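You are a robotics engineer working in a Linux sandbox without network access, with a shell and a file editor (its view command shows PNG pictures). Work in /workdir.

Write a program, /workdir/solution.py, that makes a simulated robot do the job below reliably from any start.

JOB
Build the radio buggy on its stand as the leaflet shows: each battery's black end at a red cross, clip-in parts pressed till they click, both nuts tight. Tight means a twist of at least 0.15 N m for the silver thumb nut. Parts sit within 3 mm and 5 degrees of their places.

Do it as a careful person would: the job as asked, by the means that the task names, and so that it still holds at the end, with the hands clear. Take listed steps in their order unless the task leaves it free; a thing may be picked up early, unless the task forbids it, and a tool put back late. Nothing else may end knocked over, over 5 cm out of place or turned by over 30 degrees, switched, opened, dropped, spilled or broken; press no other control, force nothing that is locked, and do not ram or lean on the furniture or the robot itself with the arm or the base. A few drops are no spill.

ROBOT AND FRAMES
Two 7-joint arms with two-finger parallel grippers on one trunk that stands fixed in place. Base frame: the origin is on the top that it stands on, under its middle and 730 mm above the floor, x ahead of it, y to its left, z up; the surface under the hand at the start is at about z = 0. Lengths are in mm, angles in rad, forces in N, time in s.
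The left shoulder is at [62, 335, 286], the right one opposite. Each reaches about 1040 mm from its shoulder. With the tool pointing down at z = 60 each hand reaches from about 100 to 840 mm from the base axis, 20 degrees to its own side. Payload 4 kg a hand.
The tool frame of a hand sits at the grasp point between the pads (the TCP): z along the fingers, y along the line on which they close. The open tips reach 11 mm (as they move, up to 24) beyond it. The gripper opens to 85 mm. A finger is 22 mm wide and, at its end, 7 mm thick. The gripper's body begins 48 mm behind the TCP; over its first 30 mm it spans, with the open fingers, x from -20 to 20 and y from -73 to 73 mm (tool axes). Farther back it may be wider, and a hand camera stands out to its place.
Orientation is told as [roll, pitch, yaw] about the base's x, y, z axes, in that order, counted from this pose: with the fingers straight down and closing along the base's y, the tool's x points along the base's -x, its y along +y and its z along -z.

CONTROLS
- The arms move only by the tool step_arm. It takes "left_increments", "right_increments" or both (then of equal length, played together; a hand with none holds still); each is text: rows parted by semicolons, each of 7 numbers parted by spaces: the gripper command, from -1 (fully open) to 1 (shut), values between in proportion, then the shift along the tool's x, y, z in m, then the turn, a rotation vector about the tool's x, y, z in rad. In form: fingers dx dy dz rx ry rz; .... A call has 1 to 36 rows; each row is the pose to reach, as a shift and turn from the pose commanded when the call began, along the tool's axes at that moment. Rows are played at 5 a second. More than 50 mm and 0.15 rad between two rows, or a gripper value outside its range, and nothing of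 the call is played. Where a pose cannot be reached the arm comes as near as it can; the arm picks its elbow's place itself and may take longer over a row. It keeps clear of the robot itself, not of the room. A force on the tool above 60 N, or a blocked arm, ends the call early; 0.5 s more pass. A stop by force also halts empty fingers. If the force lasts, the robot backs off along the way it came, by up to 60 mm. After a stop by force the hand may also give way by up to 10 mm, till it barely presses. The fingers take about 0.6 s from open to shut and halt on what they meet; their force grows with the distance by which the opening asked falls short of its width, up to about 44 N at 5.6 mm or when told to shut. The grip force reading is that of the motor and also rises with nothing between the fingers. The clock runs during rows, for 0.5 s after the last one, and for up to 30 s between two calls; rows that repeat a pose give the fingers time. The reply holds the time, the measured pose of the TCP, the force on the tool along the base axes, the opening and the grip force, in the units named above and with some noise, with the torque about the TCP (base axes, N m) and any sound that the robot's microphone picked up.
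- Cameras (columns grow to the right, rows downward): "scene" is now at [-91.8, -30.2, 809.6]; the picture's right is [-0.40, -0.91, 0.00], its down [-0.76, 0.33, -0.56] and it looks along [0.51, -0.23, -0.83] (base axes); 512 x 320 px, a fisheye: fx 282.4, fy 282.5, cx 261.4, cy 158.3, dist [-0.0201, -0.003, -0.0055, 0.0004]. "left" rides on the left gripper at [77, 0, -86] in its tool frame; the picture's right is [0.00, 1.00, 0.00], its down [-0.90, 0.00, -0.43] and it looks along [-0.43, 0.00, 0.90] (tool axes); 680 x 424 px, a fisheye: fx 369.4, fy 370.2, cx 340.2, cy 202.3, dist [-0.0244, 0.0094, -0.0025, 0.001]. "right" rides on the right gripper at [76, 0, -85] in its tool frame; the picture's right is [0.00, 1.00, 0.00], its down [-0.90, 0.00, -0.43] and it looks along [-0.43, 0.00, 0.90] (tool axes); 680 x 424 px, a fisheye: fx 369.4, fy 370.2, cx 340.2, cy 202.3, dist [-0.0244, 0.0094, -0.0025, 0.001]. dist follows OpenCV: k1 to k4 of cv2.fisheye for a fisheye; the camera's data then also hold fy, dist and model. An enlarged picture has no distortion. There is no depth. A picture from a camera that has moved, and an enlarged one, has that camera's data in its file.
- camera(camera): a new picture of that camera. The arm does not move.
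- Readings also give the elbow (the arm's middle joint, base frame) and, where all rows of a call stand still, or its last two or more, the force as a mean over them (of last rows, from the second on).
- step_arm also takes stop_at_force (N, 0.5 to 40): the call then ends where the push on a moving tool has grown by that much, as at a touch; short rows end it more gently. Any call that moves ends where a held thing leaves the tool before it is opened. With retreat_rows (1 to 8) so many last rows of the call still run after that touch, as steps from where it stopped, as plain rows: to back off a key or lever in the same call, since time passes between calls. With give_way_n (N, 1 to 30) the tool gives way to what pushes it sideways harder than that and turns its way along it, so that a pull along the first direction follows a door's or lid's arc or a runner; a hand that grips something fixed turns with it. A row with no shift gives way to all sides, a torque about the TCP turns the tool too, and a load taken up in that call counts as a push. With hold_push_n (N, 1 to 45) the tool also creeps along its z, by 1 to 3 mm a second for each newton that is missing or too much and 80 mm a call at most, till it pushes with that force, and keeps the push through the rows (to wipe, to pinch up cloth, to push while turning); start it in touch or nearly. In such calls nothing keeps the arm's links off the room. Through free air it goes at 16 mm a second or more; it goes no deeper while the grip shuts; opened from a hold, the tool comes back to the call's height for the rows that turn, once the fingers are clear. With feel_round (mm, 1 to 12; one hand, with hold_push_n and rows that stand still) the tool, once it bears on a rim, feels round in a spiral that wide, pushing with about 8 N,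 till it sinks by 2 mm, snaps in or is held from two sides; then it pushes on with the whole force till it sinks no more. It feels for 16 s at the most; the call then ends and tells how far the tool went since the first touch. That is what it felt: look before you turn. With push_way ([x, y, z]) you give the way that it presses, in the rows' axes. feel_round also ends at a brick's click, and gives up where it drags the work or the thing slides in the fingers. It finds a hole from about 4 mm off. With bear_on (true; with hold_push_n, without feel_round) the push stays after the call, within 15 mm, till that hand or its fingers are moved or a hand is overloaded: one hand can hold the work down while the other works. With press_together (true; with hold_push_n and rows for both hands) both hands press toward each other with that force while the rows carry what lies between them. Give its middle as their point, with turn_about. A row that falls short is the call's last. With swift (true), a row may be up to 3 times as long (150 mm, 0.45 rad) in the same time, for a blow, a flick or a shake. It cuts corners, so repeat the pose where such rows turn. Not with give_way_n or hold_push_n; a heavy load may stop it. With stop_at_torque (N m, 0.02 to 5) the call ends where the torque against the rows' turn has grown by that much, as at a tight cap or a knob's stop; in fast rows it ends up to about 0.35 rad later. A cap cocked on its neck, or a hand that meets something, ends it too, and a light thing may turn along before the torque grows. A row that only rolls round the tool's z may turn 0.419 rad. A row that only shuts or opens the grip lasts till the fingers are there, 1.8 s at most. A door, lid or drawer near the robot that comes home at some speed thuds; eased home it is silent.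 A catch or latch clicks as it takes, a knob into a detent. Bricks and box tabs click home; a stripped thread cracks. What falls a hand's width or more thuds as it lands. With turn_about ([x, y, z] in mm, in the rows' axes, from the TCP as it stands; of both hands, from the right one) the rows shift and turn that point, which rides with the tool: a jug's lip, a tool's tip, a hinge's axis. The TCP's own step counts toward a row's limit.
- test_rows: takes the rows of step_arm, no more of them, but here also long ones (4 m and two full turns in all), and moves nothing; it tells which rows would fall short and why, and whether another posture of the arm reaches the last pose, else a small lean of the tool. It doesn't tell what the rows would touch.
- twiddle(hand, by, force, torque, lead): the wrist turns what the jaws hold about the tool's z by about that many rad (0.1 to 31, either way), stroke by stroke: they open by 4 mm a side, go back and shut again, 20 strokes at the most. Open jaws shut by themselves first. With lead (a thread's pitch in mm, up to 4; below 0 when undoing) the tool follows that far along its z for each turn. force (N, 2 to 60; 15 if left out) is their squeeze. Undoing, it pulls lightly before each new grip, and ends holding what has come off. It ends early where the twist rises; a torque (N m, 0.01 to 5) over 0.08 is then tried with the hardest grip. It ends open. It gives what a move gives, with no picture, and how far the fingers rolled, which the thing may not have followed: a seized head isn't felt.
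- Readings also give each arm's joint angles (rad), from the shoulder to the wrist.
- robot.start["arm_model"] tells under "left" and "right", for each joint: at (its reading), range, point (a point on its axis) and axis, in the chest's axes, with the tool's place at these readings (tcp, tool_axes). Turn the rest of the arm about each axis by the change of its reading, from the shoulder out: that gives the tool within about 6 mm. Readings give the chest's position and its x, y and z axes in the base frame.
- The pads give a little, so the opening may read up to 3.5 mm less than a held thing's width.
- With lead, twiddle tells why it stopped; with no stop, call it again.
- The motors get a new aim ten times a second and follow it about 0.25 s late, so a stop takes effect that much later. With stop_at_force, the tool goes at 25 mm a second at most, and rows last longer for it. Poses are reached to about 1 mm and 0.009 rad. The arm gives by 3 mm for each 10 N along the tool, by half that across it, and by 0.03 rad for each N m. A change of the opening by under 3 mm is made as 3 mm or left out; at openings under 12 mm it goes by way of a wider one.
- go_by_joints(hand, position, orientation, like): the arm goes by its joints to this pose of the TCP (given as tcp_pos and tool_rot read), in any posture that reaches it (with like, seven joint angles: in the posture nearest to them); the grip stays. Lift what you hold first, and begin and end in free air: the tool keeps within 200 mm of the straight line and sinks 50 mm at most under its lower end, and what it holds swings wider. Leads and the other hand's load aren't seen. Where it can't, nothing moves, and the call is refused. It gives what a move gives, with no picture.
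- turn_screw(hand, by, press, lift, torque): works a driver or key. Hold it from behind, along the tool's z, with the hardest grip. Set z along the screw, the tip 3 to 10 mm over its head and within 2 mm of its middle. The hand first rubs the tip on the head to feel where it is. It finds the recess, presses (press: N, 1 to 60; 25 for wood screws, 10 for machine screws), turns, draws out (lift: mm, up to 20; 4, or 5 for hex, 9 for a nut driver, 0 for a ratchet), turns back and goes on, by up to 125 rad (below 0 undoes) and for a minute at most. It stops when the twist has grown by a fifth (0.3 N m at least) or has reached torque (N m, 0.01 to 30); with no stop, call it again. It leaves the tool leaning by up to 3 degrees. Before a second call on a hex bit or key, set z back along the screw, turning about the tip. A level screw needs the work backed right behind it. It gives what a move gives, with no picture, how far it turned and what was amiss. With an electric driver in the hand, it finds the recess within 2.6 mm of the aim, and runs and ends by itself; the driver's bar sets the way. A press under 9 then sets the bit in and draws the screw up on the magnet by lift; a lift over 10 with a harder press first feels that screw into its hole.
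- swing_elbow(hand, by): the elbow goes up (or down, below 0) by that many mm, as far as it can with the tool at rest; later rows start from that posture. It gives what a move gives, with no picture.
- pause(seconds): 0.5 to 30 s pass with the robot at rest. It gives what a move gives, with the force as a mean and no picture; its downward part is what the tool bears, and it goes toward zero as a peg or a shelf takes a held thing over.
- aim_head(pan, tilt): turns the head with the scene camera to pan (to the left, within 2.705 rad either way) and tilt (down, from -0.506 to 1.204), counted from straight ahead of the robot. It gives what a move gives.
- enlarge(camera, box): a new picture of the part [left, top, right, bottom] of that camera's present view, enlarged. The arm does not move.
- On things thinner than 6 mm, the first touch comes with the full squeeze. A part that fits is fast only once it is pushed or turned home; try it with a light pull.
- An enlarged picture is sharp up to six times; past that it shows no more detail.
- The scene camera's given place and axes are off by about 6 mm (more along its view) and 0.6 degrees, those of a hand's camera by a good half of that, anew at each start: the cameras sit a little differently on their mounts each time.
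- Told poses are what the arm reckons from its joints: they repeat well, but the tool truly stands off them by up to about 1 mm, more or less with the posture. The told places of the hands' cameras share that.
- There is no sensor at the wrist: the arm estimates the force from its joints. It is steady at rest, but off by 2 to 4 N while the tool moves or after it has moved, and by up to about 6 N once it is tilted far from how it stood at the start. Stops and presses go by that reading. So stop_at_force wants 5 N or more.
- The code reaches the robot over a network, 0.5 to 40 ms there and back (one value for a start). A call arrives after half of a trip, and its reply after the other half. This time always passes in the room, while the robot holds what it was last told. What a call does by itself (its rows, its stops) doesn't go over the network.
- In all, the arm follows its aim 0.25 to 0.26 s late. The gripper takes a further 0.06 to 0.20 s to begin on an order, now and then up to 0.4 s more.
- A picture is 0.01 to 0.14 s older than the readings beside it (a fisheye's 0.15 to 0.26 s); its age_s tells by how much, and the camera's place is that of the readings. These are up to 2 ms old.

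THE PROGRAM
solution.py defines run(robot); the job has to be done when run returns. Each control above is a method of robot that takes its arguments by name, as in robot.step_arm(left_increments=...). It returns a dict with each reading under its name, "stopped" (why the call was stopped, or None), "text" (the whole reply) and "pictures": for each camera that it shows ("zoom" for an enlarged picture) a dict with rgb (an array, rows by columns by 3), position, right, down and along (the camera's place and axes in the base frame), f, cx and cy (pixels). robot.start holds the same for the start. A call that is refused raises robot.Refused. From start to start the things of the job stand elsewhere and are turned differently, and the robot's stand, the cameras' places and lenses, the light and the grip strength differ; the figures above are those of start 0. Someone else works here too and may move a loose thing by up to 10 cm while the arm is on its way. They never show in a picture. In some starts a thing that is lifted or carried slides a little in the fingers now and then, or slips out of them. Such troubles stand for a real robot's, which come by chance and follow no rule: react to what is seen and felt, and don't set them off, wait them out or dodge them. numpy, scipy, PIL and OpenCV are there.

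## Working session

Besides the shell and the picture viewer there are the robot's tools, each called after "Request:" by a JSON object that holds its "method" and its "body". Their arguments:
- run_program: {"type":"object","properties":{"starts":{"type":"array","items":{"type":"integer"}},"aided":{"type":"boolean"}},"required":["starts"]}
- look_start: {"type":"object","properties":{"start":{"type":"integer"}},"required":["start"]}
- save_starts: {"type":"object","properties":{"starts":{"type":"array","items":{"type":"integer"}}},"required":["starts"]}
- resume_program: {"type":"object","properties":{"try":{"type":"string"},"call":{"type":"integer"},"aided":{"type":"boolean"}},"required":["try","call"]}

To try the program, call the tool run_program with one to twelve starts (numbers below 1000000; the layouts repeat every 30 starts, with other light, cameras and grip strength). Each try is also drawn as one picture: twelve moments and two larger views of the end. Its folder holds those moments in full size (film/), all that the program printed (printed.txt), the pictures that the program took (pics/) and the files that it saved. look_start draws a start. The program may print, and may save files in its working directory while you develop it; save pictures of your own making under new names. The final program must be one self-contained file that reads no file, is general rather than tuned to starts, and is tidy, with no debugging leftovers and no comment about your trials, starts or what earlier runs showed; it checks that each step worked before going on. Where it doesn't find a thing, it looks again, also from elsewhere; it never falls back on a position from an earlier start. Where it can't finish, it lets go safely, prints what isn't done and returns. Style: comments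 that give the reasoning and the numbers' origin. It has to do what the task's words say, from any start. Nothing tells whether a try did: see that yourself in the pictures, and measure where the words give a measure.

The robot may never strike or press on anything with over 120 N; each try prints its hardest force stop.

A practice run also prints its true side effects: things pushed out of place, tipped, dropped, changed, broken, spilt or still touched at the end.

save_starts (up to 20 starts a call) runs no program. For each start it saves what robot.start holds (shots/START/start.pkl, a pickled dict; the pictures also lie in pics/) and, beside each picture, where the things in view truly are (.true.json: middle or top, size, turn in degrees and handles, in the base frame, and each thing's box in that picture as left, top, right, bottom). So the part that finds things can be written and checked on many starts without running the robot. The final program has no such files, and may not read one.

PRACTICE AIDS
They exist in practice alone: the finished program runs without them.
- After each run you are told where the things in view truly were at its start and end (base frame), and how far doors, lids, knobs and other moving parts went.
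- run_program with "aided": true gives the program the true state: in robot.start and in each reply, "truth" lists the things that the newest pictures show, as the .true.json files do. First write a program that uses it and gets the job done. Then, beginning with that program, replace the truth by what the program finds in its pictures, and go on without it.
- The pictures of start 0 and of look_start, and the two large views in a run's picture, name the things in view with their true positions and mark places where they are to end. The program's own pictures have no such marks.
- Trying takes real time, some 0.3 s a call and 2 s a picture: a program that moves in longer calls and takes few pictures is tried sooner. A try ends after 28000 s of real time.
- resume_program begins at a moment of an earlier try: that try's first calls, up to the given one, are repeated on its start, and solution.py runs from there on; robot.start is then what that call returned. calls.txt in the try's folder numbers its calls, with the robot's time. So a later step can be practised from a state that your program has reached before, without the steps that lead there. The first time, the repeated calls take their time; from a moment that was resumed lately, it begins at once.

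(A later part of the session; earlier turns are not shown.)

```bash
cd /workdir; cat src/e_room.py
```

```text
# ---------------------------------------------------------------- keeping clear of things

def hand_skin(gap, load):
    """Points all over the hand and its load, in the tool's frame."""
    return np.vstack([gripper(gap).skin(14), *([carry(inv(load[1]), load[0].solid.skin(8))] if load else [])])


class Room:
    """Everything that is known to stand about."""

    def __init__(self, hands):
        self.hands = hands
        self.chassis = None
        self.racks, self.parts = [], []
        # Tall things, of which the whole arm has to keep clear: at first only the head on its pole, which leans back.
        pole = [lathe(2, [(0, 54), (30, 54)], 'robot', sides=12), box((-45, 62), (-30, 30), (0, 150), 'robot'),
                prism(1, [(35, 130), (-45, 130), (-215, 640), (-140, 640)], (-28, 28), 'robot'),
                box((-600, -125), (-110, 110), (620, 1000), 'robot')]
        self.furniture = [Thing(Solid(pole), np.eye(4))]
        foot = Solid([lathe(2, [(0, 50), (240, 50)], 'robot', sides=12), lathe(2, [(200, 50), (240, 70), (340, 70)], 'robot', sides=12)])
        self.feet = [Thing(foot, shift(*hand.chain.shoulder[:2], 0)) for hand in hands]
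        self.table = None       # its near right and far left corners
        self.misses = []        # poses of the tool in which a grip has failed
        self.dead_ends = []     # arms, each with a posture to which it has found no way

    @property
    def things(self):
        """The low things on the table."""
        return [thing for thing in (self.chassis, *self.racks, *self.parts) if thing is not None]

    def level(self, point):
        """About the height of what a part lies on whose middle is over this point: the table, a rack or the buggy."""
        eye = np.array([*point[:2], 1000])
        rays = BALL * (12, 12, 0) - 1000 * Z
        depths = np.min([thing.cast(eye, rays)[0] for thing in (self.chassis, *self.racks)], axis=0)
        return 1000 * (1 - np.median(np.minimum(depths, 1)))

    def touching(self, part, within):
        """The other things that come this near to the part, the nearest first."""
        skin = carry(part.pose, part.solid.skin(4))
        gaps = {thing: thing.clearance(skin, within).min() for thing in self.things if thing is not part}
        return sorted((thing for thing in gaps if gaps[thing] < within), key=gaps.get)

    def skin_near(self, point, but=None):
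        """Surface points of the low things that a hand working at this point could touch."""
        near = [carry(thing.pose, thing.solid.skin(2)) for thing in self.things
                if thing is not but and np.linalg.norm(thing.middle - point) < 270 + thing.solid.radius]
        points = np.vstack([np.empty((0, 3)), *near])
        return points[np.linalg.norm(points - point, axis=1) < 270].astype(np.float32)

    def screens(self, eye):
        """What may stand between an eye and the table: the furniture and the robot."""
        things = [*self.furniture, *self.feet]
        for hand in self.hands:
            own = np.linalg.norm(carry(hand.pose, hand.camera[:3, 3]) - eye) < 20
            balls = hand.balls(hand.joints)[1][0][:, None] + ARM_RADII[:, None, None] * BALL
            links = [(np.vstack([balls[a], balls[b]]), 'robot') for a, b in ((0, 7), (8, 14), (14, 16))]
            things += [Thing((jaws if own else gripper)(round(hand.gap)), hand.pose), Thing(Solid(links), np.eye(4))]
        return things

    def spare(self, hand, joints, gap, load=None, low=True, floor=0):
        """For each posture, how far arm, hand and load stay from all else; with low false, only from tall things.

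        load: a part and the tool's pose in that part's frame. floor: a height that counts as the table's.
        """
        tools, balls = hand.balls(joints)
        skin = hand_skin(gap, load) @ tools[:, :3, :3].transpose(0, 2, 1) + tools[:, None, :3, 3]
        least = np.minimum(skin[..., 2].min(1) - floor if low else np.inf, (balls[..., 2] - ARM_RADII).min(1))
        small = [thing for thing in self.things if not load or thing is not load[0]] if low else []
        lowest, highest = skin.min((0, 1)), skin.max((0, 1))
        for thing in (*self.furniture, *self.feet, *small):
            corners = thing.outline(60)
            if (corners.min(0) < highest).all() and (corners.max(0) > lowest).all():
                least = np.minimum(least, thing.clearance(skin.reshape(-1, 3)).reshape(len(tools), -1).min(1))
        for thing in (*self.furniture, *self.feet):
            gaps = thing.clearance(balls.reshape(-1, 3), 120).reshape(len(tools), -1) - ARM_RADII
            own = thing is self.feet[self.hands.index(hand)]      # the upper arm stands on it
            least = np.minimum(least, gaps[:, 8 * own:].min(1))
        # The other arm counts as balls too, with two more for its hand.
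        other = self.hands[1 - self.hands.index(hand)]
        (tool,), (its_balls,) = other.balls(other.resting)
        its_balls = np.vstack([its_balls, carry(tool, [(0, 0, -50), (30, 0, -115)])])
        its_radii = np.r_[ARM_RADII, 85, 80]
        for points, radii in ((balls, ARM_RADII), (skin[:, ::4], 8)):
            gaps = (cdist(points.reshape(-1, 3), its_balls) - its_radii).min(1).reshape(len(tools), -1) - radii
            least = np.minimum(least, gaps.min(1))
        return least

    def posture(self, hand, poses, gap, load=None, low=False, margin=12, like=None, care=1.0):
        """Joint angles for the first of some nearby poses, all of which can be reached; and a cost for awkwardness."""
        found = []
        for swivel, flipped in itertools.product((0, 0.35, -0.35, 0.7, -0.7), (False, True)):
            joints = list(itertools.takewhile(lambda q: q is not None, (hand.chain.posture(p, swivel, flipped, care) for p in poses)))
            if len(joints) == len(poses) and np.ptp(joints, axis=0).max() < 0.9:
                # It is awkward to reach backwards, to roll the forearm over, and to hold the wrist nearly straight.
                back, roll, bend = np.abs(joints[0][[0, 4, 5]])
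                cost = 0.7 * abs(swivel) + 1.5 * max(0, back - 1.5) + 0.5 * max(0, roll - 1.3) + 2 * max(0, 0.45 - bend)
                cost += sum(3 for other, end in self.dead_ends if other is hand and np.abs(joints[0] - end)[:6].max() < 0.6)
                found.append((cost + (0 if like is None else np.abs(joints[0] - like).max()), np.array(joints)))
        best = None, np.inf
        for cost, joints in sorted(found, key=lambda item: item[0]):
            if cost < best[1]:
                spare = self.spare(hand, joints, gap, load, low).min()
                cost += max(0, 25 - spare) / 15
                if spare > margin and cost < best[1]:
                    best = joints[0], cost
        return best

    def route(self, hand, goal, load=None):
        """Postures to pass on the way to the goal, as low as is clear: a part that slips then has not far to fall."""
        start, gap = hand.joints, round(hand.gap)
        # Where either end is itself in a tight spot, the way need only be no tighter.
        margin = min(11, self.spare(hand, np.array([start, goal]), gap, load).min() - 1.5)
        # It does not sag below both ends, nor needlessly below 50 mm: a part may lie where none was seen.
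        first, last, middle = hand.chain.forward([start, goal, (start + goal) / 2])[0]
        floor = np.clip(min(carry(end, hand_skin(gap, load))[:, 2].min() for end in (first, last)) - 20, 0, 50)
        known = {}

        def clear(a, b):
            key = a.tobytes(), b.tobytes()
            if key not in known:
                count = 2 + int(np.abs(b - a) @ (60, 60, 40, 50, 25, 30, 12))      # steps of 12 mm or less
                known[key] = all(self.spare(hand, chunk, gap, load, floor=floor).min() >= margin
                                 for chunk in np.array_split(np.linspace(a, b, count), 1 + count // 20))
            return known[key]

        def reach(like, pose, move):
            return self.posture(hand, [shift(move) @ pose], gap, load, low=True, margin=margin, like=like, care=0.3)[0]

        def ways():
            yield [goal]
            middle[:3, 3] = (first[:3, 3] + last[:3, 3]) / 2
            top = max(first[2, 3], last[2, 3])
            for rise in (0, 25, 55, 95, 150, 220):
                up, over, down = (reach(like, pose, Z * (top + rise - pose[2, 3]))
                                  for like, pose in ((start, first), ((start + goal) / 2, middle), (goal, last)))
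                yield from ([up, goal], [down, goal], [up, down, goal], [up, over, down, goal])
            ends = (start, first), (goal, last)
            # Walls and the leaflet are got round by way of the open middle of the table.
            for height, (x, y) in itertools.product((150, 280), itertools.product((330, 230, 420), (0, 200, -200))):
                up, down = (reach(like, pose, Z * max(0, height - 60 - pose[2, 3])) for like, pose in ends)
                a, b = (reach(like, pose, (x, y, height) - pose[:3, 3]) for like, pose in ends)
                yield from ([a, b, goal], [up, a, b, down, goal], [up, a, b, goal], [a, b, down, goal])
            yield grown()

        def grown():
            """Two trees of clear moves that grow from both ends, towards random postures, until they meet."""
            dice, trees = np.random.default_rng(0), ([[start]], [[goal]])
            for k in range(400):
                aim = np.clip(start + dice.random() * (goal - start) + dice.normal(0, 0.6, 7), *(0.93 * hand.chain.limit.T))
                tips = []
                for tree in trees[::1 if k % 2 else -1]:
                    path = min(tree, key=lambda path: np.linalg.norm(path[-1] - aim))
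                    far = np.linalg.norm(aim - path[-1])
                    step = aim if tips and clear(path[-1], aim) else path[-1] + (aim - path[-1]) * min(1, 0.35 / far)
                    if not clear(path[-1], step):
                        break
                    tree.append(path + [step])
                    if step is aim:
                        return straightened(trees[0][-1] + trees[1][-1][-2::-1])
                    aim = step
                    tips.append(step)
            return [None]

        def straightened(path):
            furthest = next(k for k in range(len(path) - 1, 0, -1) if k == 1 or clear(path[0], path[k]))
            return [path[furthest]] + (straightened(path[furthest:]) if furthest < len(path) - 1 else [])

        for way in ways():
            if all(q is not None for q in way) and all(clear(a, b) for a, b in zip([start, *way], way)):
                return way
        self.dead_ends.append((hand, goal))
        raise Trouble(f'the {hand.name} arm has no clear way')

    def travel(self, hand, goal, load=None):
        for joints in self.route(hand, goal, load):
            if np.abs(joints - hand.joints).max() > 0.02:
                hand.go(joints)

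    def set_gap(self, hand, gap):
        """Opens or shuts empty jaws, after rising to where they have room for that and would not pinch anything."""
        near = self.skin_near(hand.pose[:3, 3])
        for rise in range(0, 121, 20):
            points = carry(inv(shift(rise * Z) @ hand.pose), near)
            if all(jaws(round(g)).clearance(points).min(initial=np.inf) > 4 for g in np.linspace(hand.gap, gap, 6)):
                break
        if rise:
            hand.slide(shift(rise * Z) @ hand.aim)
        hand.set_gap(gap)

    def parking(self, hand):
        """A posture out of the other arm's way: high enough to be passed under, and swung as far out as the walls allow."""
        for swung in (0.6, 0.4, 0.2, 0, -0.2):
            joints = hand.chain.signs * (swung * np.sign(hand.chain.shoulder[1]), -0.1, 0, 1.2, 0, 1.5, 0)
            if self.spare(hand, joints, FULL_GAP).min() > 25:
                break
        return joints

    def make_way(self, hand):
        """Parks the other arm."""
        other = self.hands[1 - self.hands.index(hand)]
        if np.abs(other.joints - other.resting).max() > 0.1:
            self.travel(other, other.resting)


# ---------------------------------------------------------------- choosing a grip

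BACK_OFF = 55       # the hand stops this far before a part to look at it
LET_GO = 4          # how much the jaws open to let go; they do not make changes under 3 mm
STEEPEST = 1.6      # the hand may lean until it is level
REGRIP = 2          # what it costs to put a part down and take it again; an easy grip costs about 0, a hard one 3
LEAST_SHARE = 0.55  # of the area that the pads should cover
# What a leaning hand costs; and the choices of extra opening and margin round the hand, with their costs.
# A part is found to a millimetre or so, and sits about that far off in the fingers.
TAKING = 0.8, ((14, 1.5, 0), (7, 1.5, 0.5))
LEAVING = 1.6, ((LET_GO, 2.2, 0), (LET_GO, 0.8, 0.3))


def free_depth(tool, points, gaps, margin, most=20, table=True):
    """How far, up to the most that is of interest, the hand can come forward from this pose without touching the points or the table."""
    solids = [gripper(min(FULL_GAP, gap)) for gap in gaps]
    if table:
        most = min(most, *((carry(tool, solid.corners)[:, 2].min() - 1.5) / max(0.01, -tool[2, 2]) for solid in solids))
    if most < -5:
        return most
    back = inv(tool).astype(np.float32)
    behind = points[points @ back[2, :3] + back[2, 3] < most + margin + tip_reach(min(gaps))] @ back[:3, :3].T + back[:3, 3]
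    return min(most, *(solid.advance(behind, margin, -BACK_OFF - 15) for solid in solids))


class Grip:
    """A way to hold a part. pose: the tool's in the part's frame, with the tips at the near edge of the faces.

    under: how far beyond the tips lies each mm2 of the faces that the pads pass over. side: the offset from the middle of the faces.
    """

    def __init__(self, solid, hold, centred, side, under):
        self.solid, self.hold, self.pose, self.under = solid, hold, centred @ shift(side * X), np.sort(under)
        self.off_middle = abs(carry(inv(self.pose), solid.middle)[0])
        self.cost = self.off_middle / 30 + 3 * (not hold.firm)
        self.slant = centred.tobytes()      # the same for grips that differ only by their side
        self.rough = self.slant, round(side / 8)

    def depth(self):
        """How far the fingers can usefully go on before the part itself is in the way; the pads are 26 mm long."""
        gaps, most = (self.hold.width + 1.5, self.hold.width + 14), min(self.under[-1] + 1.5 + self.hold.bite, self.under[0] + 26)
        return free_depth(self.pose, self.solid.skin(2), gaps, 0.4, most, table=False)

    def share(self, depth):
        return np.searchsorted(self.under, depth) / self.hold.enough

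    def risk(self, depth):
        return 4 * max(0, 1 - self.share(depth - self.hold.bite))


@functools.cache
def grips(kind):
    out = []
    for hold in kind.holds:
        patch, closing = hold.patch(kind.solid), np.eye(3)[hold.axis]
        ahead = -Z if hold.axis != 2 else -X
        spins = kind.round_about is not None and abs(kind.round_about @ closing) > 0.9
        for roll, sign in itertools.product(STEPS[:1] if spins else STEPS, BOTH):
            along = turn(closing * roll)[:3, :3] @ ahead
            pose = frame(np.cross(sign * closing, along), sign * closing, along, patch.mean(0))
            pose = pose @ shift(Z * (carry(inv(pose), patch)[:, 2].min() - 0.5 - tip_reach(hold.width)))
            across, _, beyond = (carry(inv(pose), patch) - Z * tip_reach(hold.width)).T
            out += [Grip(kind.solid, hold, pose, side, beyond[np.abs(across - side) < 10.5])
                    for side in range(2 * int(across.min() / 2) - 8, int(across.max()) + 9, 2)]
    return [grip for grip in out if grip.share(np.inf) > LEAST_SHARE and grip.off_middle < 45]


# How a hand can stand at a site: which of the part's like poses it counts from, how deep it goes and how wide it opens.
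Stance = collections.namedtuple('Stance', 'cost pose depth opening joints')


class Site:
    """A pose in which a part is to be taken or left. Without a room, it stands for anywhere on the open table."""

    def __init__(self, room, part, pose):
        self.room, self.part = room, part
        self.poses = pose @ np.array(part.kind.twins)
        self.skin = room.skin_near(carry(pose, part.solid.middle), but=part) if room else np.empty((0, 3))
        self.depth, self.stance, self.postures = functools.cache(self.depth), functools.cache(self.stance), {}

    def leans(self, grip):
        return np.arccos(np.clip(-self.poses[:, 2, :3] @ grip.pose[:3, 2], -1, 1))

    def depth(self, grip, k, opening, margin):
        return free_depth(self.poses[k] @ grip.pose, self.skin, (grip.hold.gap, grip.hold.width + opening), margin, grip.depth)

    def posture(self, hand, grip, k, tool):
        key = hand, grip.rough, k
        if key not in self.postures:
            poses = [tool @ shift(-BACK_OFF * Z), tool, shift(40 * Z) @ tool]
            self.postures[key] = self.room.posture(hand, poses, min(FULL_GAP, round(grip.hold.width) + 14))
        return self.postures[key]

    def stance(self, hand, grip, purpose):
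        """The best way for the hand to have this grip here, or None."""
        (weight, choices), leans, found = purpose, self.leans(grip), []
        for k in np.argsort(leans):
            base = weight * leans[k] ** 2
            if leans[k] > STEEPEST or grip.share(grip.depth) < LEAST_SHARE or any(base >= rank for rank, _ in found):
                break
            if grip.share(self.depth(grip, k, *choices[-1][:2])) < LEAST_SHARE:
                continue
            depth, opening, extra = min(((self.depth(grip, k, opening, margin), opening, extra) for opening, margin, extra in choices),
                                        key=lambda item: item[2] + grip.risk(item[0]))
            tool = self.poses[k] @ grip.pose @ shift(depth * Z)
            joints, awkward = self.posture(hand, grip, k, tool) if self.room else (hand.joints, 0)
            if joints is not None:
                misses = sum(np.all(np.less(apart(tool, miss), (15, 0.35))) for miss in self.room.misses) if self.room else 0
                cost = base + extra + awkward + 1.5 * misses
                found.append((cost + grip.risk(depth), Stance(cost, self.poses[k], depth, opening, joints)))
        return min(found, key=lambda item: item[0], default=(0, None))[1]


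class Plan:
    """Which hand takes a part how, and the pose in which it lets go of it."""

    def __init__(self, part, hand, way, taking, leaving):
        depth = min(taking.depth, leaving.depth)
        self.part, self.hand, self.way, self.hold, self.opening = part, hand, way, way.hold, taking.opening
        self.start, self.goal = taking.pose, leaving.pose
        self.cost = way.cost + way.risk(depth) + taking.cost + leaving.cost + 0.04 * np.abs(leaving.joints - taking.joints).max()
        # The tool's pose in the part's frame; where there is area to spare, it stops short of what would be in its way.
        self.grip = way.pose @ shift(Z * (depth - 1.5 * (way.share(depth - 1.5 - way.hold.bite) > 1.1)))


def plan_moves(start, goal, hands, ways=None, window=0):
    """Plans that take a part from site to site without a change of grip, the best first, up to this much dearer than that."""
    bounds = [(way.cost + TAKING[0] * first ** 2 + LEAVING[0] * second ** 2, way)
              for way in (grips(start.part.kind) if ways is None else ways)
              for first, second in [(start.leans(way).min(), goal.leans(way).min())] if max(first, second) < STEEPEST]
    found, least = {}, np.inf
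    for bound, way in sorted(bounds, key=lambda item: item[0]):
        if bound > least + window - 0.25:
            break
        for hand in hands:
            # The open table is the quicker to ask.
            if (start.room or start.stance(hand, way, TAKING)) and goal.stance(hand, way, LEAVING) and start.stance(hand, way, TAKING):
                plan = Plan(start.part, hand, way, start.stance(hand, way, TAKING), goal.stance(hand, way, LEAVING))
                found[hand, way.slant] = min(plan, found.get((hand, way.slant), plan), key=lambda plan: plan.cost)
                least = min(least, plan.cost)
    return sorted(found.values(), key=lambda plan: plan.cost)


def obstacles(room, part):
    """What a part that is put down has to keep away from: that includes where the wheels will be."""
    return [thing for thing in (*room.things, *room.furniture, *room.feet, Thing(BUILDING_SPACE, room.chassis.pose)) if thing is not part]


def free_spots(room, part):
    """Places on the open table where the part can be put down for a new grip, the handiest first."""
    middle, (near, far) = room.chassis.middle, room.table
    spots = np.array(list(itertools.product(range(160, 561, 20), np.arange(max(near[1], middle[1] - 420), far[1] - 100, 20), [5])))
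    spare = np.min([thing.clearance(spots) for thing in obstacles(room, part)], axis=0) - part.solid.radius
    cost = np.linalg.norm(spots - middle, axis=1) / 150 + np.abs(spots[:, 1]) / 400 - np.minimum(spare, 70) / 30
    chosen = []
    for k in np.argsort(cost):
        if spare[k] > 20 - part.solid.radius / 2 and all(np.linalg.norm(spots[k, :2] - spot[:2]) > 110 for spot in chosen):
            chosen.append(spots[k] * (1, 1, 0))
    return chosen[:5]


def has_room(room, part, pose):
    """Whether the part would lie clear of all else in this pose."""
    skin = carry(pose, part.solid.skin(8))
    return all(thing.clearance(skin).min() > 15 for thing in obstacles(room, part))


def plan_stopover(start, goal):
    """The first of two moves to the goal: onto the open table, turned more handily; or None. Its cost is that of both."""
    room, part, found = start.room, start.part, []
    # Where it lies has been found wanting.
    spots = [spot for spot in free_spots(room, part) if np.linalg.norm(spot - part.middle) > 60]
    for rest in part.kind.rests:
        anywhere = Site(None, part, rest)
        firsts, seconds = ([plan.way for plan in plan_moves(a, b, room.hands, window=2)[:12]] for a, b in ((start, anywhere), (anywhere, goal)))
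        for spot in spots if firsts else ():
            poses = [shift(spot) @ turn(Z * yaw) @ rest for yaw in STEPS]
            for stop in (Site(room, part, pose) for pose in poses if has_room(room, part, pose)):
                for there in plan_moves(start, stop, room.hands, firsts)[:1]:
                    onward = plan_moves(stop, goal, room.hands, seconds)
                    # If two moves will not do either, the open table at least leads on, the more so with the part on another face.
                    there.cost += REGRIP + (onward[0].cost if onward else 30 + 10 * (not seconds) + 5 * part.rests_like(rest))
                    found.append(there)
            if any(plan.cost < 7 for plan in found):
                return min(found, key=lambda plan: plan.cost)
    return min(found, key=lambda plan: plan.cost, default=None)


def plan_next(room, part, goal, hand=None):
    """The next move on the part's way to its goal, or None; and whether it ends there. hand: one that is already at the part."""
    sites = Site(room, part, part.pose), Site(room, part, goal)
    direct = plan_moves(*sites, room.hands, window=hand is not None)
    plans = direct if direct and direct[0].cost < 2 * REGRIP else [*direct, plan_stopover(*sites)]
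    plan = min(filter(None, plans), key=lambda plan: plan.cost + (plan.hand is not hand), default=None)
    return plan, plan in direct


def plan_shove(room, part):
    """A hand with its posture over the place where its shut fingers begin to push the part, and their first and last pose."""
    own, near = carry(part.pose, part.solid.skin(2)), room.skin_near(part.middle)
    fixed = np.vstack([carry(thing.pose, thing.solid.skin(2)) for thing in (room.chassis, *room.racks)])
    # How much room the wrist would have over the part if that lay a little further each way.
    ways = np.c_[-np.sin(STEPS[::2]), np.cos(STEPS[::2]), np.zeros(12)]
    wrist = part.middle + 30 * ways + 150 * Z
    headroom = np.min([thing.clearance(wrist, 120) for thing in (*room.furniture, *room.feet)], axis=0).clip(0, 110)
    for lean in (0, 0.35, 0.7):
        leaning, found = turn(lean * np.cross(Z, ways[headroom.argmax()])), []
        for (yaw, way, spare), side in itertools.product(zip(STEPS[::2], ways, headroom), (0, -0.7, 0.7)):
            # The fingers go along the lane's y, from 8 mm before the part until they have moved it by 25 mm.
            lane = shift(part.middle * (1, 1, 0)) @ turn(Z * yaw) @ shift(side * part.solid.radius * X)
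            met = carry(inv(lane), own)
            met = met[np.abs(met[:, 0]) < 11]
            if not len(met):
                continue
            tips = carry(lane, [(0, met[:, 1].min() - 15 + y, met[:, 2].max()) for y in np.linspace(0, 33, 5)])
            tools = [shift(tip) @ leaning @ turn(Z * yaw) @ TOOL_DOWN @ shift(-tip_reach(0) * Z) for tip in tips]
            depths = np.minimum.accumulate([free_depth(tool, fixed if k else near, [0], 1) for k, tool in enumerate(tools)])
            last = 4 if depths[4] > depths[2] - 2 else 2
            start, end = (tools[k] @ shift(depths[last] * Z) for k in (0, last))
            # It is best pushed low down, towards where there is room, and not as before.
            jam = sum((thing.clearance(own + 8 * way + 3 * Z) < 0).mean() for thing in room.things if thing is not part)
            tried = sum(apart(start, miss)[0] < 10 for miss in room.misses)
            if depths[last] > 2 and spare > headroom.max() - 25:
                found.append((10 * jam + 2 * tried + abs(side) / 2 - min(depths[last], 10) / 5 - last / 8 - spare / 20, len(found), start, end))
        hands = sorted(room.hands, key=lambda hand: np.linalg.norm(hand.pose[:3, 3] - part.middle))
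        for (_, _, start, end), hand, flip in itertools.product(sorted(found), hands, (0, np.pi)):
            first, second = start @ turn(Z * flip), end @ turn(Z * flip)
            joints, _ = room.posture(hand, [first @ shift(-45 * Z), first, second], 0)
            if joints is not None:
                return hand, joints, first, second
    raise Hopeless(f'no finger can get at the {part.kind.name}')
```

```bash
cd /workdir; cat src/f_find.py
```

```text
# ---------------------------------------------------------------- finding things

def tones(log):
    """Brightness and two measures of hue, from log colours."""
    return np.stack([log.mean(-1), log[..., 0] - log[..., 1], log[..., 1] - log[..., 2]], -1)


TONES = tones(LOG_COLOURS).astype(np.float32)
TABLE, MAT, MIRROR, SILVER = map(PAINTS.index, ('table', 'mat', 'mirror', 'silver'))

# Gloss and shade change the strength of a hue far more than its kind; neutral paints take on some of the table's.
HUES = unit(TONES[:, 1:] + 0.15 * TONES[TABLE, 1:]).astype(np.float32)
SPREADS = (np.array([0.08, 0.04]) + np.linalg.norm(TONES[:, 1:], axis=1)[:, None] * (0.24, 0.06)).astype(np.float32)
SPREADS[[TABLE, MAT]] = 0.075, 0.05


def likeness(tone, paint):
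    """From 0 to 1, how much each tone looks like the paint (one for all, or one each)."""
    bright, a, b = np.moveaxis(tone - TONES[paint], -1, 0)
    (c, s), (along, across) = HUES[paint].T, SPREADS[paint].T
    hue = ((a * c + b * s) / along) ** 2 + ((a * s - b * c) / across) ** 2
    # Shadows darken more than highlights brighten, and brightness alone rules nothing out.
    shade = (bright / np.where((paint == TABLE) & (bright > 0), 0.45, 0.65)) ** 2
    return np.exp(-0.5 * (hue + np.minimum(shade, 5))).astype(np.float32)


def odds(likely, unlikely):
    """From -1 to 1, how much better one likeness is than another."""
    return np.log((likely + 0.05) / (unlikely + 0.05)) / 3


class TopView:
    """Pictures from one place, laid out in square cells on the table's plane."""

    def __init__(self, views, low, high, step):
        self.views, self.eye, self.low, self.step = views, views[0].pose[:3, 3], np.array(low[:2], float), step
        self.points = np.stack(np.meshgrid(*(np.arange(a, b, step) for a, b in zip(low[:2], high)), [0], indexing='ij'), -1)[:, :, 0]
        rgb, inside = np.ones(self.points.shape, np.float32), np.zeros(self.points.shape[:2])
        for view in views:
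            pixels = view.pixels(self.points)
            depth = np.minimum(pixels, view.size - 1 - pixels).min(-1)
            better = depth > inside
            rgb[better], inside[better] = np.exp(sample(view.log, pixels)[better]) - 6, depth[better]
        self.seen = inside > 0
        # The table is the white card: the commonest colour that is yellowish under any of the room's lights.
        tone = tones(np.log(rgb[self.seen] + 6))
        wooden = rgb[self.seen][(tone[:, 2] > 0.12) & (np.abs(tone[:, 1] - 0.08) < 0.18)]
        if len(wooden) > 0.2 * len(tone):
            grey = wooden.mean(1, keepdims=True)
            views[0].mount.gains = COLOURS['table'] / np.median(wooden / grey, axis=0) / np.percentile(grey, 60)
        self.tone = tones(np.log(rgb * views[0].mount.gains + 6)).astype(np.float32)
        self.likeness = functools.cache(lambda paint: likeness(self.tone, paint))
        # A green mat covers one end of the table. It differs from the green clamp by its size.
        span = (int(90 / step),) * 2
        mat = cv2.dilate((cv2.blur(self.likeness(MAT) * self.seen, span) > 0.25).astype(np.uint8), np.ones(span))
        self.bare = np.maximum(self.likeness(TABLE), mat * self.likeness(MAT))
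        self.ground = self.bare.copy()

    def mask(self, room):
        """Leaves out what robot and furniture hide and what is off the table, with a few millimetres to spare."""
        coarse, screens = self.points[2::5, 2::5], room.screens(self.eye)
        hidden = np.any([thing.cast(self.eye, coarse.reshape(-1, 3) - self.eye)[0] < 1 for thing in screens], axis=0)
        hidden = cv2.dilate(hidden.reshape(coarse.shape[:2]).astype(np.uint8), np.ones((3, 3)))
        self.seen &= cv2.resize(hidden, self.seen.shape[::-1]) == 0
        for view in self.views:
            view.cover = screens
        if room.table is not None:
            self.seen &= ((self.points[..., :2] > room.table[0] + 6) & (self.points[..., :2] < room.table[1] - 6)).all(-1)

    def cells(self, points):
        """The cells in line with the points and the eye."""
        spread = self.eye[2] / np.maximum(self.eye[2] - points[..., 2:], 0.2 * self.eye[2])
        return np.round((self.eye[:2] + (points[..., :2] - self.eye[:2]) * spread - self.low) / self.step).astype(int)

    def lifted(self, point, z):
        """The point of the same line of sight at another height."""
        return self.eye + (point - self.eye) * (self.eye[2] - z) / (self.eye[2] - point[2])

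    def stencil(self, thing):
        """The thing drawn in cells: its first cell, and from there on its paint in each, or -1."""
        spacing = round(0.6 * self.step, 1)
        points = carry(thing.pose, thing.solid.skin(spacing))
        order = np.argsort(points[:, 2])        # along a line of sight, the highest point is the nearest
        cells = self.cells(points[order])
        first = cells.min(0)
        paints = np.full(cells.max(0) - first + 1, -1, np.int8)
        paints[tuple((cells - first).T)] = thing.solid.skin_paints(spacing)[order]
        if abs(thing.pose[2, 2]) < 0.7:     # on its side, a nut mirrors the ceiling in its rim and the table in its face
            paints = np.select([paints == MIRROR, paints == SILVER], [SILVER, MIRROR], paints)
        return first, paints

    def covered(self, thing):
        """The seen cells that the thing covers, its paint in each, and what share of it they are."""
        first, paints = self.stencil(thing)
        cells = np.argwhere(paints >= 0) + first
        paints = paints[paints >= 0]
        shown = self.shows_cells(cells)
        return tuple(cells[shown].T), paints[shown], shown.mean()

    def shows_cells(self, cells):
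        within = ((cells >= 0) & (cells < self.seen.shape)).all(-1)
        return within & self.seen[tuple((cells * within[..., None]).T)]

    def explain(self, thing):
        """Makes a known thing part of the background, so that nothing else is seen in it."""
        rays = self.points[::2, ::2] - self.eye
        near = np.linalg.norm(np.cross(unit(rays), thing.middle - self.eye), axis=2) < thing.solid.radius
        if near.any():
            reach, paints = thing.cast(self.eye, rays[near])
            for paint in np.unique(paints[reach < np.inf]):
                area = np.zeros(self.seen.shape, np.uint8)
                area[::2, ::2][near] = (paints == paint) & (reach < np.inf)
                area = cv2.dilate(area, np.ones((5, 5))) > 0
                self.ground[area] = np.maximum(self.ground[area], self.likeness(paint)[area])

    def judge(self, thing):
        cells, paints, share = self.covered(thing)
        score = odds(likeness(self.tone[cells], paints), self.ground[cells]).sum()
        clear = odds(0.6, likeness(TONES[paints], TABLE)).clip(0).sum()
        first, paints = self.stencil(thing)
        area = np.pad(paints >= 0, 4).astype(np.uint8)
        ring = np.argwhere(cv2.dilate(area, np.ones((7, 7))) > cv2.dilate(area, np.ones((3, 3)))) + first - 4
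        strange = self.ground[tuple(ring[self.shows_cells(ring)].T)] < 0.08
        return (score - 0.5 * strange.sum()) * self.step ** 2, score / (clear + 1), share, strange.sum() / (len(strange) + 1)

    def evidence(self, paint, first, shape):
        """For a block of cells, how much each speaks for the paint; nothing where it is not seen."""
        out = np.zeros(shape, np.float32)
        low, high = np.clip([first, first + shape], 0, self.seen.shape)
        block = np.s_[low[0]:high[0], low[1]:high[1]]
        if (high > low).all():
            a, b = low - first, high - first
            out[a[0]:b[0], a[1]:b[1]] = odds(self.likeness(paint)[block], self.ground[block]) * self.seen[block]
        return out

    def spots(self, solid, least):
        """The middles of unexplained patches in the solid's colours, of at least this area, the largest first."""
        whole = np.zeros(2, int), self.seen.shape
        best = np.max([self.evidence(paint, *whole) for paint in set(solid.paints)], axis=0)
        reach = int(0.8 * solid.radius / self.step)
        area = cv2.boxFilter(cv2.medianBlur(best.clip(0), 3), -1, (2 * reach + 1,) * 2, normalize=False, borderType=cv2.BORDER_CONSTANT)
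        area = cv2.GaussianBlur(area, (0, 0), reach / 3) * self.step ** 2
        peaks = (area >= cv2.dilate(area, np.ones((reach + 1,) * 2))) & (area > least)
        return self.points[peaks][np.argsort(-area[peaks])][:10]

    def slid(self, solid, pose, reach):
        """The best place for the solid within reach of the pose, at that height and turn; with its score."""
        first, paints = self.stencil(Thing(solid, pose))
        border = int(reach / self.step) + 1
        scores = sum(cv2.matchTemplate(self.evidence(paint, first - border, np.add(paints.shape, 2 * border)),
                                       (paints == paint).astype(np.float32), cv2.TM_CCORR) for paint in np.unique(paints[paints >= 0]))
        move = (np.array(np.unravel_index(scores.argmax(), scores.shape)) - border) * self.step
        return scores.max(), shift(*move * (1 - carry(pose, solid.middle)[2] / self.eye[2]), 0) @ pose

    def match(self, solid, lyings, spot, level=0, keep=1):
        """The likeliest few distinct poses for the solid near the spot, lying on a surface of this height."""
        found = []
        for lying in lyings:
            middle = carry(lying, solid.middle)
            at = self.lifted(spot, level + middle[2]) - middle
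            found.append(self.slid(solid, shift(at) @ lying, 0.6 * solid.radius + 6))
        found.sort(key=lambda item: -item[0])
        chosen = []
        for score, pose in found:
            new = all(apart(pose, other)[1] > 0.6 or pose[2, :3] @ other[2, :3] < 0.98 for other in chosen)
            if len(chosen) < keep and score > 0.7 * found[0][0] and new:
                middle = shift(carry(pose, solid.middle))
                turns = (middle @ turn(Z * yaw) @ inv(middle) @ pose for yaw in (0, -0.05, 0.05, -0.1, 0.1))
                chosen.append(max((self.slid(solid, near, 4 * self.step) for near in turns), key=lambda item: item[0])[1])
        return chosen

    def fixture(self, solid, yaws, height=0, spots=None):
        """The best match for a large thing that stands upright, or None."""
        lyings = [shift(height * Z) @ turn(Z * yaw) for yaw in yaws]
        spots = self.spots(solid, 1500)[:4] if spots is None else spots
        found = [Thing(solid, pose) for spot in spots for pose in self.match(solid, lyings, spot, keep=2)]
        found = [thing for thing in found if self.judge(thing)[1] > 0.3]

        def merit(thing):
            support = fit(self.views, thing, [], (5, 5, 0.05, 0.0005, 0.0005, 0.03), (2 * self.step + 2, 2.5, 1.2))
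            score, _, _, strange = self.judge(thing)
            return score * ((support + 0.3) * (1 - strange)) ** 2

        return max(found, key=merit, default=None)


def find_room(room, views):
    """Finds table, walls, leaflet, chassis and racks in the head's pictures."""
    del room.furniture[1:]
    room.table = None
    top = TopView(views, (-300, -900), (900, 900), 3)
    top.mask(room)
    bare = top.points[cv2.morphologyEx((top.bare * top.seen > 0.5).astype(np.uint8), cv2.MORPH_OPEN, np.ones((9, 9))) > 0, :2]
    room.table = bare.min(0), bare.max(0)
    # The leaflet faces the robot. Its pictures must not be taken for things, so it comes first; and its
    # printed lines would mislead a fit by edges, so it goes by colour alone.
    coarse = TopView(views, *room.table, 6)
    coarse.mask(room)
    lyings = [turn(Z * yaw) for yaw in np.arange(-0.8, 0.81, 0.2)]
    found = [Thing(LEAFLET, pose) for spot in coarse.spots(LEAFLET, 1500)[:4] for pose in coarse.match(LEAFLET, lyings, spot)]
    room.furniture += sorted(found, key=lambda thing: coarse.judge(thing)[0] * coarse.judge(thing)[1] ** 2)[-1:]
    top.mask(room)
    found = []
    for solid, height in ((CHASSIS, DECK), (BATTERY_RACK, 0), (AERIAL_RACK, 0)):
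        found.append(top.fixture(solid, STEPS, height))
        if found[-1] is not None:
            top.explain(found[-1])
    room.chassis, room.racks = found[0], list(filter(None, found[1:]))
    # The table stands in a corner. From 780 mm along the back wall, a window sill juts 65 mm out of it.
    # What is far behind the robot has not been seen, so that counts as a wall too.
    back, left = room.table[1]
    room.furniture += [Thing(Solid([box(*spans, 'robot')]), np.eye(4)) for spans in (
        ((-400, 1000), (left, left + 300), (0, 1200)), ((back, back + 300), (-1200, 1200), (0, 1200)),
        ((back - 65, back + 300), (-1200, left - 780), (165, 275)), ((-800, -450), (-1200, 1200), (0, 1200)))]


def top_view(room, view, point, reach):
    """A hand's picture of the table within reach of the point."""
    top = TopView([view], point - reach, point + reach, round(max(0.8, reach / 170), 1))
    top.mask(room)
    return top


def lying_doubt(part, shift_, turn_):
    """How a part that lies on a level surface may be off."""
    spins = part.kind.round_about is not None and abs(part.pose[2, :3] @ part.kind.round_about) > 0.9
    return shift_, shift_, 0.3, 0.004, 0.004, 0.001 if spins else turn_


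def find_parts(top, room, wanted, guesses):
    """Parts of the wanted kinds in the view. The clearest match is taken first, and nothing else is seen in its place."""
    wanted, matches, found = list(wanted), [], []
    for kind in dict.fromkeys(wanted):
        for spot in top.spots(kind.solid, 60):
            level = room.level(top.lifted(spot, 20))
            matches += [Part(kind, pose) for pose in top.match(kind.solid, kind.lyings, spot, level, keep=5)]
    matches = [part for part in matches if top.judge(part)[1] > 0.15] + list(guesses)
    for part in matches:
        part.support = fit(top.views, part, room.things, lying_doubt(part, 2, 0.05), (3, 1.5, 0.8))
    while True:
        judged = [(*top.judge(part), part) for part in matches if part.kind in wanted]
        if DBG: print(*['%s s%.0f q%.2f v%.2f r%.2f E%.2f %s' % (p.kind.name, a, b, c, d, p.support, p.middle.round()) for a, b, c, d, p in judged], '', sep='\n')  #DEV
        judged = [(max(score, 50) * part.support ** 3 * (1.3 if part.rests_like(part.kind.rests[0]) else 1), part)
                  for score, quality, share, strange, part in judged
                  if (quality > 0.2 and score > 100 or part in guesses) and (share > 0.6 or score > 2500) and strange < 0.45
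                  and part.support > part.kind.least_support]
        if not judged:
            return found
        best = max(judged, key=lambda item: item[0])[1]
        best.info = *top.judge(best), best.support  #DEV
        matches = [part for _, part in judged if not part.overlaps(best)]
        wanted.remove(best.kind)
        top.explain(best)
        found.append(best)


def examine(room, top, wanted, guesses=()):
    """Brings the room's list of loose parts up to date with the view; returns those found in it."""
    guesses = [*guesses, *(Part(AERIAL, rack.pose @ shift(12 * Z)) for rack in room.racks if rack.solid is AERIAL_RACK)]
    # A part that is only half in sight keeps the pose that it has; the others have to be found anew.
    guesses += [part for part in room.parts if top.covered(part)[2] > 0.75]
    room.parts = [part for part in room.parts if part not in guesses]
    for thing in room.things:
        top.explain(thing)
    found = find_parts(top, room, wanted, [part for part in guesses if not any(part.overlaps(other) for other in room.parts)])
    room.parts = [part for part in room.parts if not any(part.overlaps(other) for other in found)] + found
    return found


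class Evidence:
    """How well poses of a part account for the colours in a picture, beyond what is known to be there."""

    def __init__(self, view, part, others):
        # Some 2000 points stand for the part; the picture is taken in cells so large that these leave no holes.
        spacing = round(np.sqrt(len(part.solid.skin(2)) / 500), 1)
        self.view, self.points, self.paints = view, part.solid.skin(spacing), part.solid.skin_paints(spacing)
        self.step = 1.2 * spacing * view.f / np.linalg.norm(part.middle - view.pose[:3, 3])
        pixels = np.stack(np.meshgrid(*(np.arange(0, size, self.step) for size in view.size), indexing='ij'), -1)
        depth, paints = (a.reshape(pixels.shape[:2]) for a in view.cast([*others, *view.cover], pixels.reshape(-1, 2)))
        self.depth = np.minimum(depth, view.pose[2, 3] / np.maximum(-view.rays(pixels)[..., 2], 1e-3)) + spacing
        tone = tones(np.log((np.exp(sample(view.log, pixels)) - 6) * view.mount.gains + 6))
        ground = np.max([likeness(tone, paint) * cv2.dilate((paints == paint).astype(np.uint8), np.ones((3, 3)))
                         for paint in np.unique(paints)] + [likeness(tone, MAT)], axis=0)
        self.odds = np.array([odds(likeness(tone, paint), ground) for paint in range(len(PAINTS))])

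    def score(self, pose):
        local = carry(inv(self.view.pose) @ pose, self.points)
        order = np.argsort(-local[:, 2])        # the nearest point is drawn last
        cells = np.round((self.view.centre + self.view.f * local[order, :2] / local[order, 2:]) / self.step).astype(int)
        within = ((cells >= 0) & (cells < self.depth.shape)).all(1)
        order, (u, v), drawn = order[within], cells[within].T, np.zeros(self.depth.shape, np.float32)
        drawn[u, v] = self.odds[self.paints[order], u, v] * (local[order, 2] < self.depth[u, v])
        return drawn.sum()


def agreed(views, thing, others):
    """How well the edges in all views support a pose. Each view may be off by the millimetre that the arm is."""
    return np.mean([fit([view], Thing(thing.solid, thing.pose), others, (0.5, 0.5, 0.5, 0.003, 0.003, 0.003), (1.5, 0.7)) for view in views])


def lies_level(part, views, others):
    """Whether all views bear out that the part lies level, as it was taken to; if so, they refine its pose."""
    others = [thing for thing in others if thing is not part]
    level = Thing(part.solid, part.pose)
    fit(views, level, others, lying_doubt(part, 2, 0.05))
    if min(agreed([view], level, others) for view in views) < 0.82:
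        return False
    part.pose = level.pose
    return True


def settle(part, views, others):
    """Finds how a part lies that may lean on something or have fallen: roughly by its colours, then by its edges."""
    dice, solid, centred = np.random.default_rng(0), part.solid, shift(part.solid.middle)
    evidence = [Evidence(view, part, others) for view in views]

    def score(pose):
        return sum(one.score(pose) for one in evidence)

    def climb(pose, sizes):
        """Random nudges of these sizes in mm, of which those are kept that do good."""
        best = score(pose)
        for size in sizes:
            twist = dice.normal(0, size, 6) * np.repeat((1, 1.5 / solid.radius), 3) * (dice.random(6) < 0.5)
            tried = nudged(pose @ centred, twist) @ inv(centred)
            better = score(tried)
            if better > best:
                best, pose = better, tried
        return best, pose

    seeds = [shift(part.middle - carry(lying, solid.middle)) @ lying for lying in part.kind.lyings]
    rough = sorted((climb(seed, np.linspace(12, 4, 50)) for seed in (part.pose, *seeds)), key=lambda item: -item[0])
    found = [Thing(solid, pose) for pose in (part.pose, *(climb(pose, np.geomspace(6, 0.5, 250))[1] for _, pose in rough[:12]))]
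    supports = []
    for thing in found:
        fit(views, thing, others, (3, 3, 3, 0.1, 0.1, 0.1), (4, 2, 1))
        # It can neither hover nor lie inside anything.
        skin = carry(thing.pose, solid.skin(2))
        nearest = min(skin[:, 2].min(), *(other.clearance(skin).min() for other in others))
        supports.append(agreed(views, thing, others) - 0.05 * max(0, abs(nearest) - 1.5))
    scores = np.array([score(thing.pose) for thing in found])
    best = np.argmax(supports + 0.5 * scores / np.abs(scores).max())
    if DBG: print(*['%.2f %4.0f %s %s' % (a, b, t.middle, t.pose[2, :3]) for a, b, t in zip(supports, scores, found)], best, sep='\n')  #DEV
    part.pose, part.support = found[best].pose, supports[best]
```

```bash
cd /workdir; cat src/g_work.py
```

```text
# ---------------------------------------------------------------- looking about

class Lookout:
    """Uses the cameras to keep the room's picture of things true."""

    def __init__(self, session, room):
        self.session, self.room = session, room

    def park(self):
        for hand in self.room.hands:
            joints = self.room.parking(hand)
            self.room.travel(hand, joints)
            hand.resting = joints

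    def get_bearings(self, pan):
        """Finds the room's fixed things with the head, and then more exactly with the hands."""
        room, mount = self.room, Mount()
        # The first look is only good for getting the arms out of the way; later ones are spares.
        for k, aside in enumerate((0, 0, -0.4, 0.4)):
            self.session.call('aim_head', pan=pan + aside, tilt=1.1)
            find_room(room, [self.session.enlarge('scene', (u, v, u + 190, v + 190), mount) for u in (0, 161, 322) for v in (0, 130)])
            note('room', room.table, *[(t.pose[:3, 3], np.degrees(rotvec(t.pose)[2]).round()) for t in (*room.things, *room.furniture[1:-4])])
            if k and room.chassis is not None and len(room.racks) == 2:
                break
            self.park()
        if room.chassis is None:
            raise Trouble('the chassis is not in sight')
        rough = room.chassis.pose
        for hand in room.hands:
            self.calibrate(hand)
        # The head's camera is off by much the same for all that it saw.
        error = (room.chassis.pose - rough)[:3, 3] * (1, 1, 0)
        room.table = tuple(corner + error[:2] for corner in room.table)
        for thing in (*room.racks, *room.furniture[1:]):
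            thing.pose = shift(error) @ thing.pose
        for rack in room.racks:
            top = self.look_down(rack.middle, rack.solid.radius + 40)
            yaw = np.arctan2(rack.pose[1, 0], rack.pose[0, 0])
            rack.pose = (top.fixture(rack.solid, (yaw, yaw + np.pi), spots=[top.lifted(rack.middle, 0)]) or rack).pose
            note('rack', rack.pose[:3, 3], np.degrees(rotvec(rack.pose)[2]), view=top.views[0], things=[rack])

    def calibrate(self, hand):
        """Finds how the hand's camera truly sits, and the chassis with it, by looking at that from several sides."""
        room, chassis, shots = self.room, self.room.chassis, []
        room.make_way(hand)
        side = np.sign(hand.chain.shoulder[1])
        for bearing, tilt, distance in ((0, 0.45, 230), (-1.5, 0.6, 200), (-3.0, 0.45, 170), (-2.3, 0.2, 240), (1.2, 0.45, 200),
                                        (-0.8, 0.5, 180), (2.3, 0.45, 220)):
            pose = hand.pose_to_see(chassis.pose[:3, 3], side * bearing, tilt, distance)
            joints, _ = room.posture(hand, [pose], FULL_GAP, low=True, like=hand.joints)
            if joints is None or len(shots) == 4:
                continue
            room.travel(hand, joints)
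            view = hand.look(chassis.outline())
            # The head's view may be 15 mm off, too far for edges to be matched; the colours bring it nearer.
            top = top_view(room, view, chassis.middle, 260)
            lying = shift(-chassis.pose[:3, 3] * (1, 1, 0)) @ chassis.pose
            seen = Thing(CHASSIS, (*top.match(CHASSIS, [lying], top.lifted(chassis.middle, 0)), chassis.pose)[0])
            support = fit([view], seen, [], (8, 8, 8, 0.02, 0.02, 0.03), (10, 5, 2.5, 1.2, 0.6))
            note('calibrate', hand.name, support, seen.pose[:3, 3], view=view, things=[seen])
            if support > 0.55:
                shots.append((view.told, inv(view.pose) @ seen.pose))
                hand.mount.offset, chassis.pose = solve_mount(shots, chassis.pose)
        note('mount', len(shots), hand.mount.offset[:3, 3], np.degrees(rotvec(hand.mount.offset)), chassis.pose[:3, 3], np.degrees(rotvec(chassis.pose)))
        if len(shots) < 3:
            raise Trouble('the chassis cannot be made out')

    def aim(self, point, sights, distance):
        """Brings a hand's camera to one of the sights (bearing, tilt, cost) that is easily reached and unblocked; returns the hand."""
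        room, found = self.room, []
        options = [(cost + 0.4 * np.linalg.norm(hand.chain.shoulder - point) / 200, k, hand, bearing, tilt)
                   for k, (hand, (bearing, tilt, cost)) in enumerate(itertools.product(room.hands, sights))]
        for cost, k, hand, bearing, tilt in sorted(options):
            if found and cost > min(found)[0]:
                break
            pose = hand.pose_to_see(point, bearing, tilt, distance, above=0.17)
            eye = carry(pose, hand.camera[:3, 3])
            rays = point + 25 * BALL * (1, 1, 0) - eye
            blocked = np.any([thing.cast(eye, rays)[0] < 0.9 for thing in (*room.furniture, *room.feet)], axis=0).mean()
            joints, awkward = room.posture(hand, [pose], FULL_GAP, low=True, margin=20)
            if joints is not None and blocked < 0.5:
                found.append((cost + 4 * blocked + awkward + 0.2 * np.abs(joints - hand.joints).max(), k, hand, joints))
        if not found:
            raise Trouble('no camera can get a look at the place')
        _, _, hand, joints = min(found)
        room.make_way(hand)
        room.travel(hand, joints)
        if hand.asked_gap < FULL_GAP:
            hand.set_gap(FULL_GAP)
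        return hand

    def look_down(self, point, reach, slant=0):
        """A top view of all within reach of the point, from as nearly overhead as can be, or else with this slant."""
        sights = [(bearing, tilt, 3 * abs(tilt - slant)) for bearing in STEPS[::2] for tilt in (0, 0.25, 0.5, 0.75)]
        hand = self.aim(point, sights, 330)
        return top_view(self.room, hand.look(point + reach * BALL * (1, 1, 0)), point, reach + 15)

    def search(self, needed, wanted, around, slant=0, guesses=(), thorough=False):
        """Looks over the table, outwards from a point, until the needed kinds are all there. Wanted ones are noted on the way."""
        room = self.room
        (near, right), (far, left) = room.table
        unseen = np.array(list(itertools.product(np.arange(near + 40, far - 40, 30), np.arange(right + 40, left - 40, 30), [0])))
        unseen = unseen[np.min([thing.clearance(unseen + 10 * Z) for thing in (*room.furniture, *room.feet)], axis=0) > 30]

        def lacking():
            families = collections.Counter(kind.family for kind in needed)
            families.subtract(part.kind.family for part in room.parts)
            return [kind for kind in needed if families[kind.family] > 0]

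        while len(unseen) and lacking():
            worth = np.exp(-np.linalg.norm(unseen - around, axis=1) / 250)
            point = unseen[np.argmax((cdist(unseen, unseen) < 140) @ worth * worth)]
            unseen = unseen[np.linalg.norm(unseen - point, axis=1) > 70]
            try:
                top = self.look_down(point, 200, slant)
                before, found = room.parts, examine(room, top, wanted, guesses)
                # Near the picture's rim a part may be cut off, so that does not count as seen.
                inner = int(22 / top.step)
                top.seen = cv2.erode(top.seen.astype(np.uint8), np.ones((2 * inner + 1,) * 2), borderValue=0) > 0
                unseen = unseen[~top.shows_cells(top.cells(unseen))]
                # What was seen before and is missed now gets a look from right above, before other places.
                for part in before:
                    if min(np.linalg.norm(other - part.middle) for other in (point, *(other.middle for other in room.parts))) > 40:
                        unseen = np.vstack([unseen, *[part.middle * (1, 1, 0)] * 30])
                note('search', point, len(unseen), *found, view=top.views[0], things=found, top=(point, 215))
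                if thorough and len({kind.family for kind in lacking()}) == 1:
                    self.rummage(top, lacking()[0])
            except Trouble as trouble:
                print(f'a look at the table was left out: {trouble}')

    def rummage(self, top, kind):
        """A part that has fallen on something may lie anyhow, so a patch of its colours that nothing accounts for is studied."""
        parts = []
        for spot in top.spots(kind.solid, 0.06 * len(kind.solid.skin(2))):
            middle = top.lifted(spot, self.room.level(top.lifted(spot, 30)) + 10)
            parts.append(Part(kind, shift(middle - carry(kind.rests[0], kind.solid.middle)) @ kind.rests[0]))
        for part in [part for part in parts if self.room.touching(part, 15)][:2]:
            self.study(part, top.views[0])
            if part in self.room.parts:
                break

    def inspect(self, seen, kind, wanted, slant=0, guesses=()):
        """Looks closely at where a part was seen; returns the nearest part of this kind as it lies now, or None."""
        room, point = self.room, seen.middle
        room.parts = [other for other in room.parts if other is not seen]
        top = self.look_down(point, seen.solid.radius + 60, slant)
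        found = examine(room, top, wanted, [seen, *guesses])
        note('inspect', kind.name, *found, view=top.views[0], things=found, top=(point, seen.solid.radius + 75))
        part = min((other for other in found if other.kind is kind), key=lambda other: np.linalg.norm(other.middle - point), default=None)
        if part is None:
            return None
        if room.misses or part.support < 0.7 or room.touching(part, 3):
            self.study(part, top.views[0])
        return part if part in room.parts else None

    def study(self, part, view):
        """Looks from more sides at a part and those that it may lean on, as one view does not tell how high they are or how they lean.

        What proves false is struck off.
        """
        room, views = self.room, [view]
        heap = [part, *(other for other in room.touching(part, 8) if other in room.parts)]
        fixed = [thing for thing in room.things if thing not in heap]
        skin = carry(part.pose, part.solid.skin(4))
        note('study', *heap, view=view, things=heap)
        while len(views) < 4:
            sights = []
            for bearing in STEPS[::2]:
                line = np.array([0.68 * np.cos(bearing), 0.68 * np.sin(bearing), -0.73])
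                eye = part.middle - 230 * line
                hidden = np.any([thing.cast(eye, skin - eye)[0] < 0.97 for thing in fixed], axis=0).mean()
                alike = max(line @ unit(part.middle - view.pose[:3, 3]) for view in views)
                sights += [(bearing, tilt, 4 * hidden + 3 * (0.75 - tilt) + 8 * alike) for tilt in (0.75, 0.5)]
            views.append(self.aim(part.middle, sights, 230).look(np.vstack([one.outline(30) for one in heap])))
            note('study+', view=views[-1], things=heap)
            if len(views) == 2 and all(one.support > 0.7 and lies_level(one, views, room.things) for one in heap):
                note('settle level', part)
                return
        room.parts = [other for other in room.parts if other not in heap]
        # The clearest comes first, and nothing else is then seen in its place.
        for one in sorted(heap, key=lambda one: -one.support):
            before = one.pose  #DEV
            settle(one, views, room.things)
            note('settle', one, np.degrees(rotvec(one.pose @ inv(before))), view=views[-1], things=[one])
            if one.support > one.kind.least_support + 0.05 and not any(one.overlaps(other) for other in room.parts):
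                room.parts.append(one)
```

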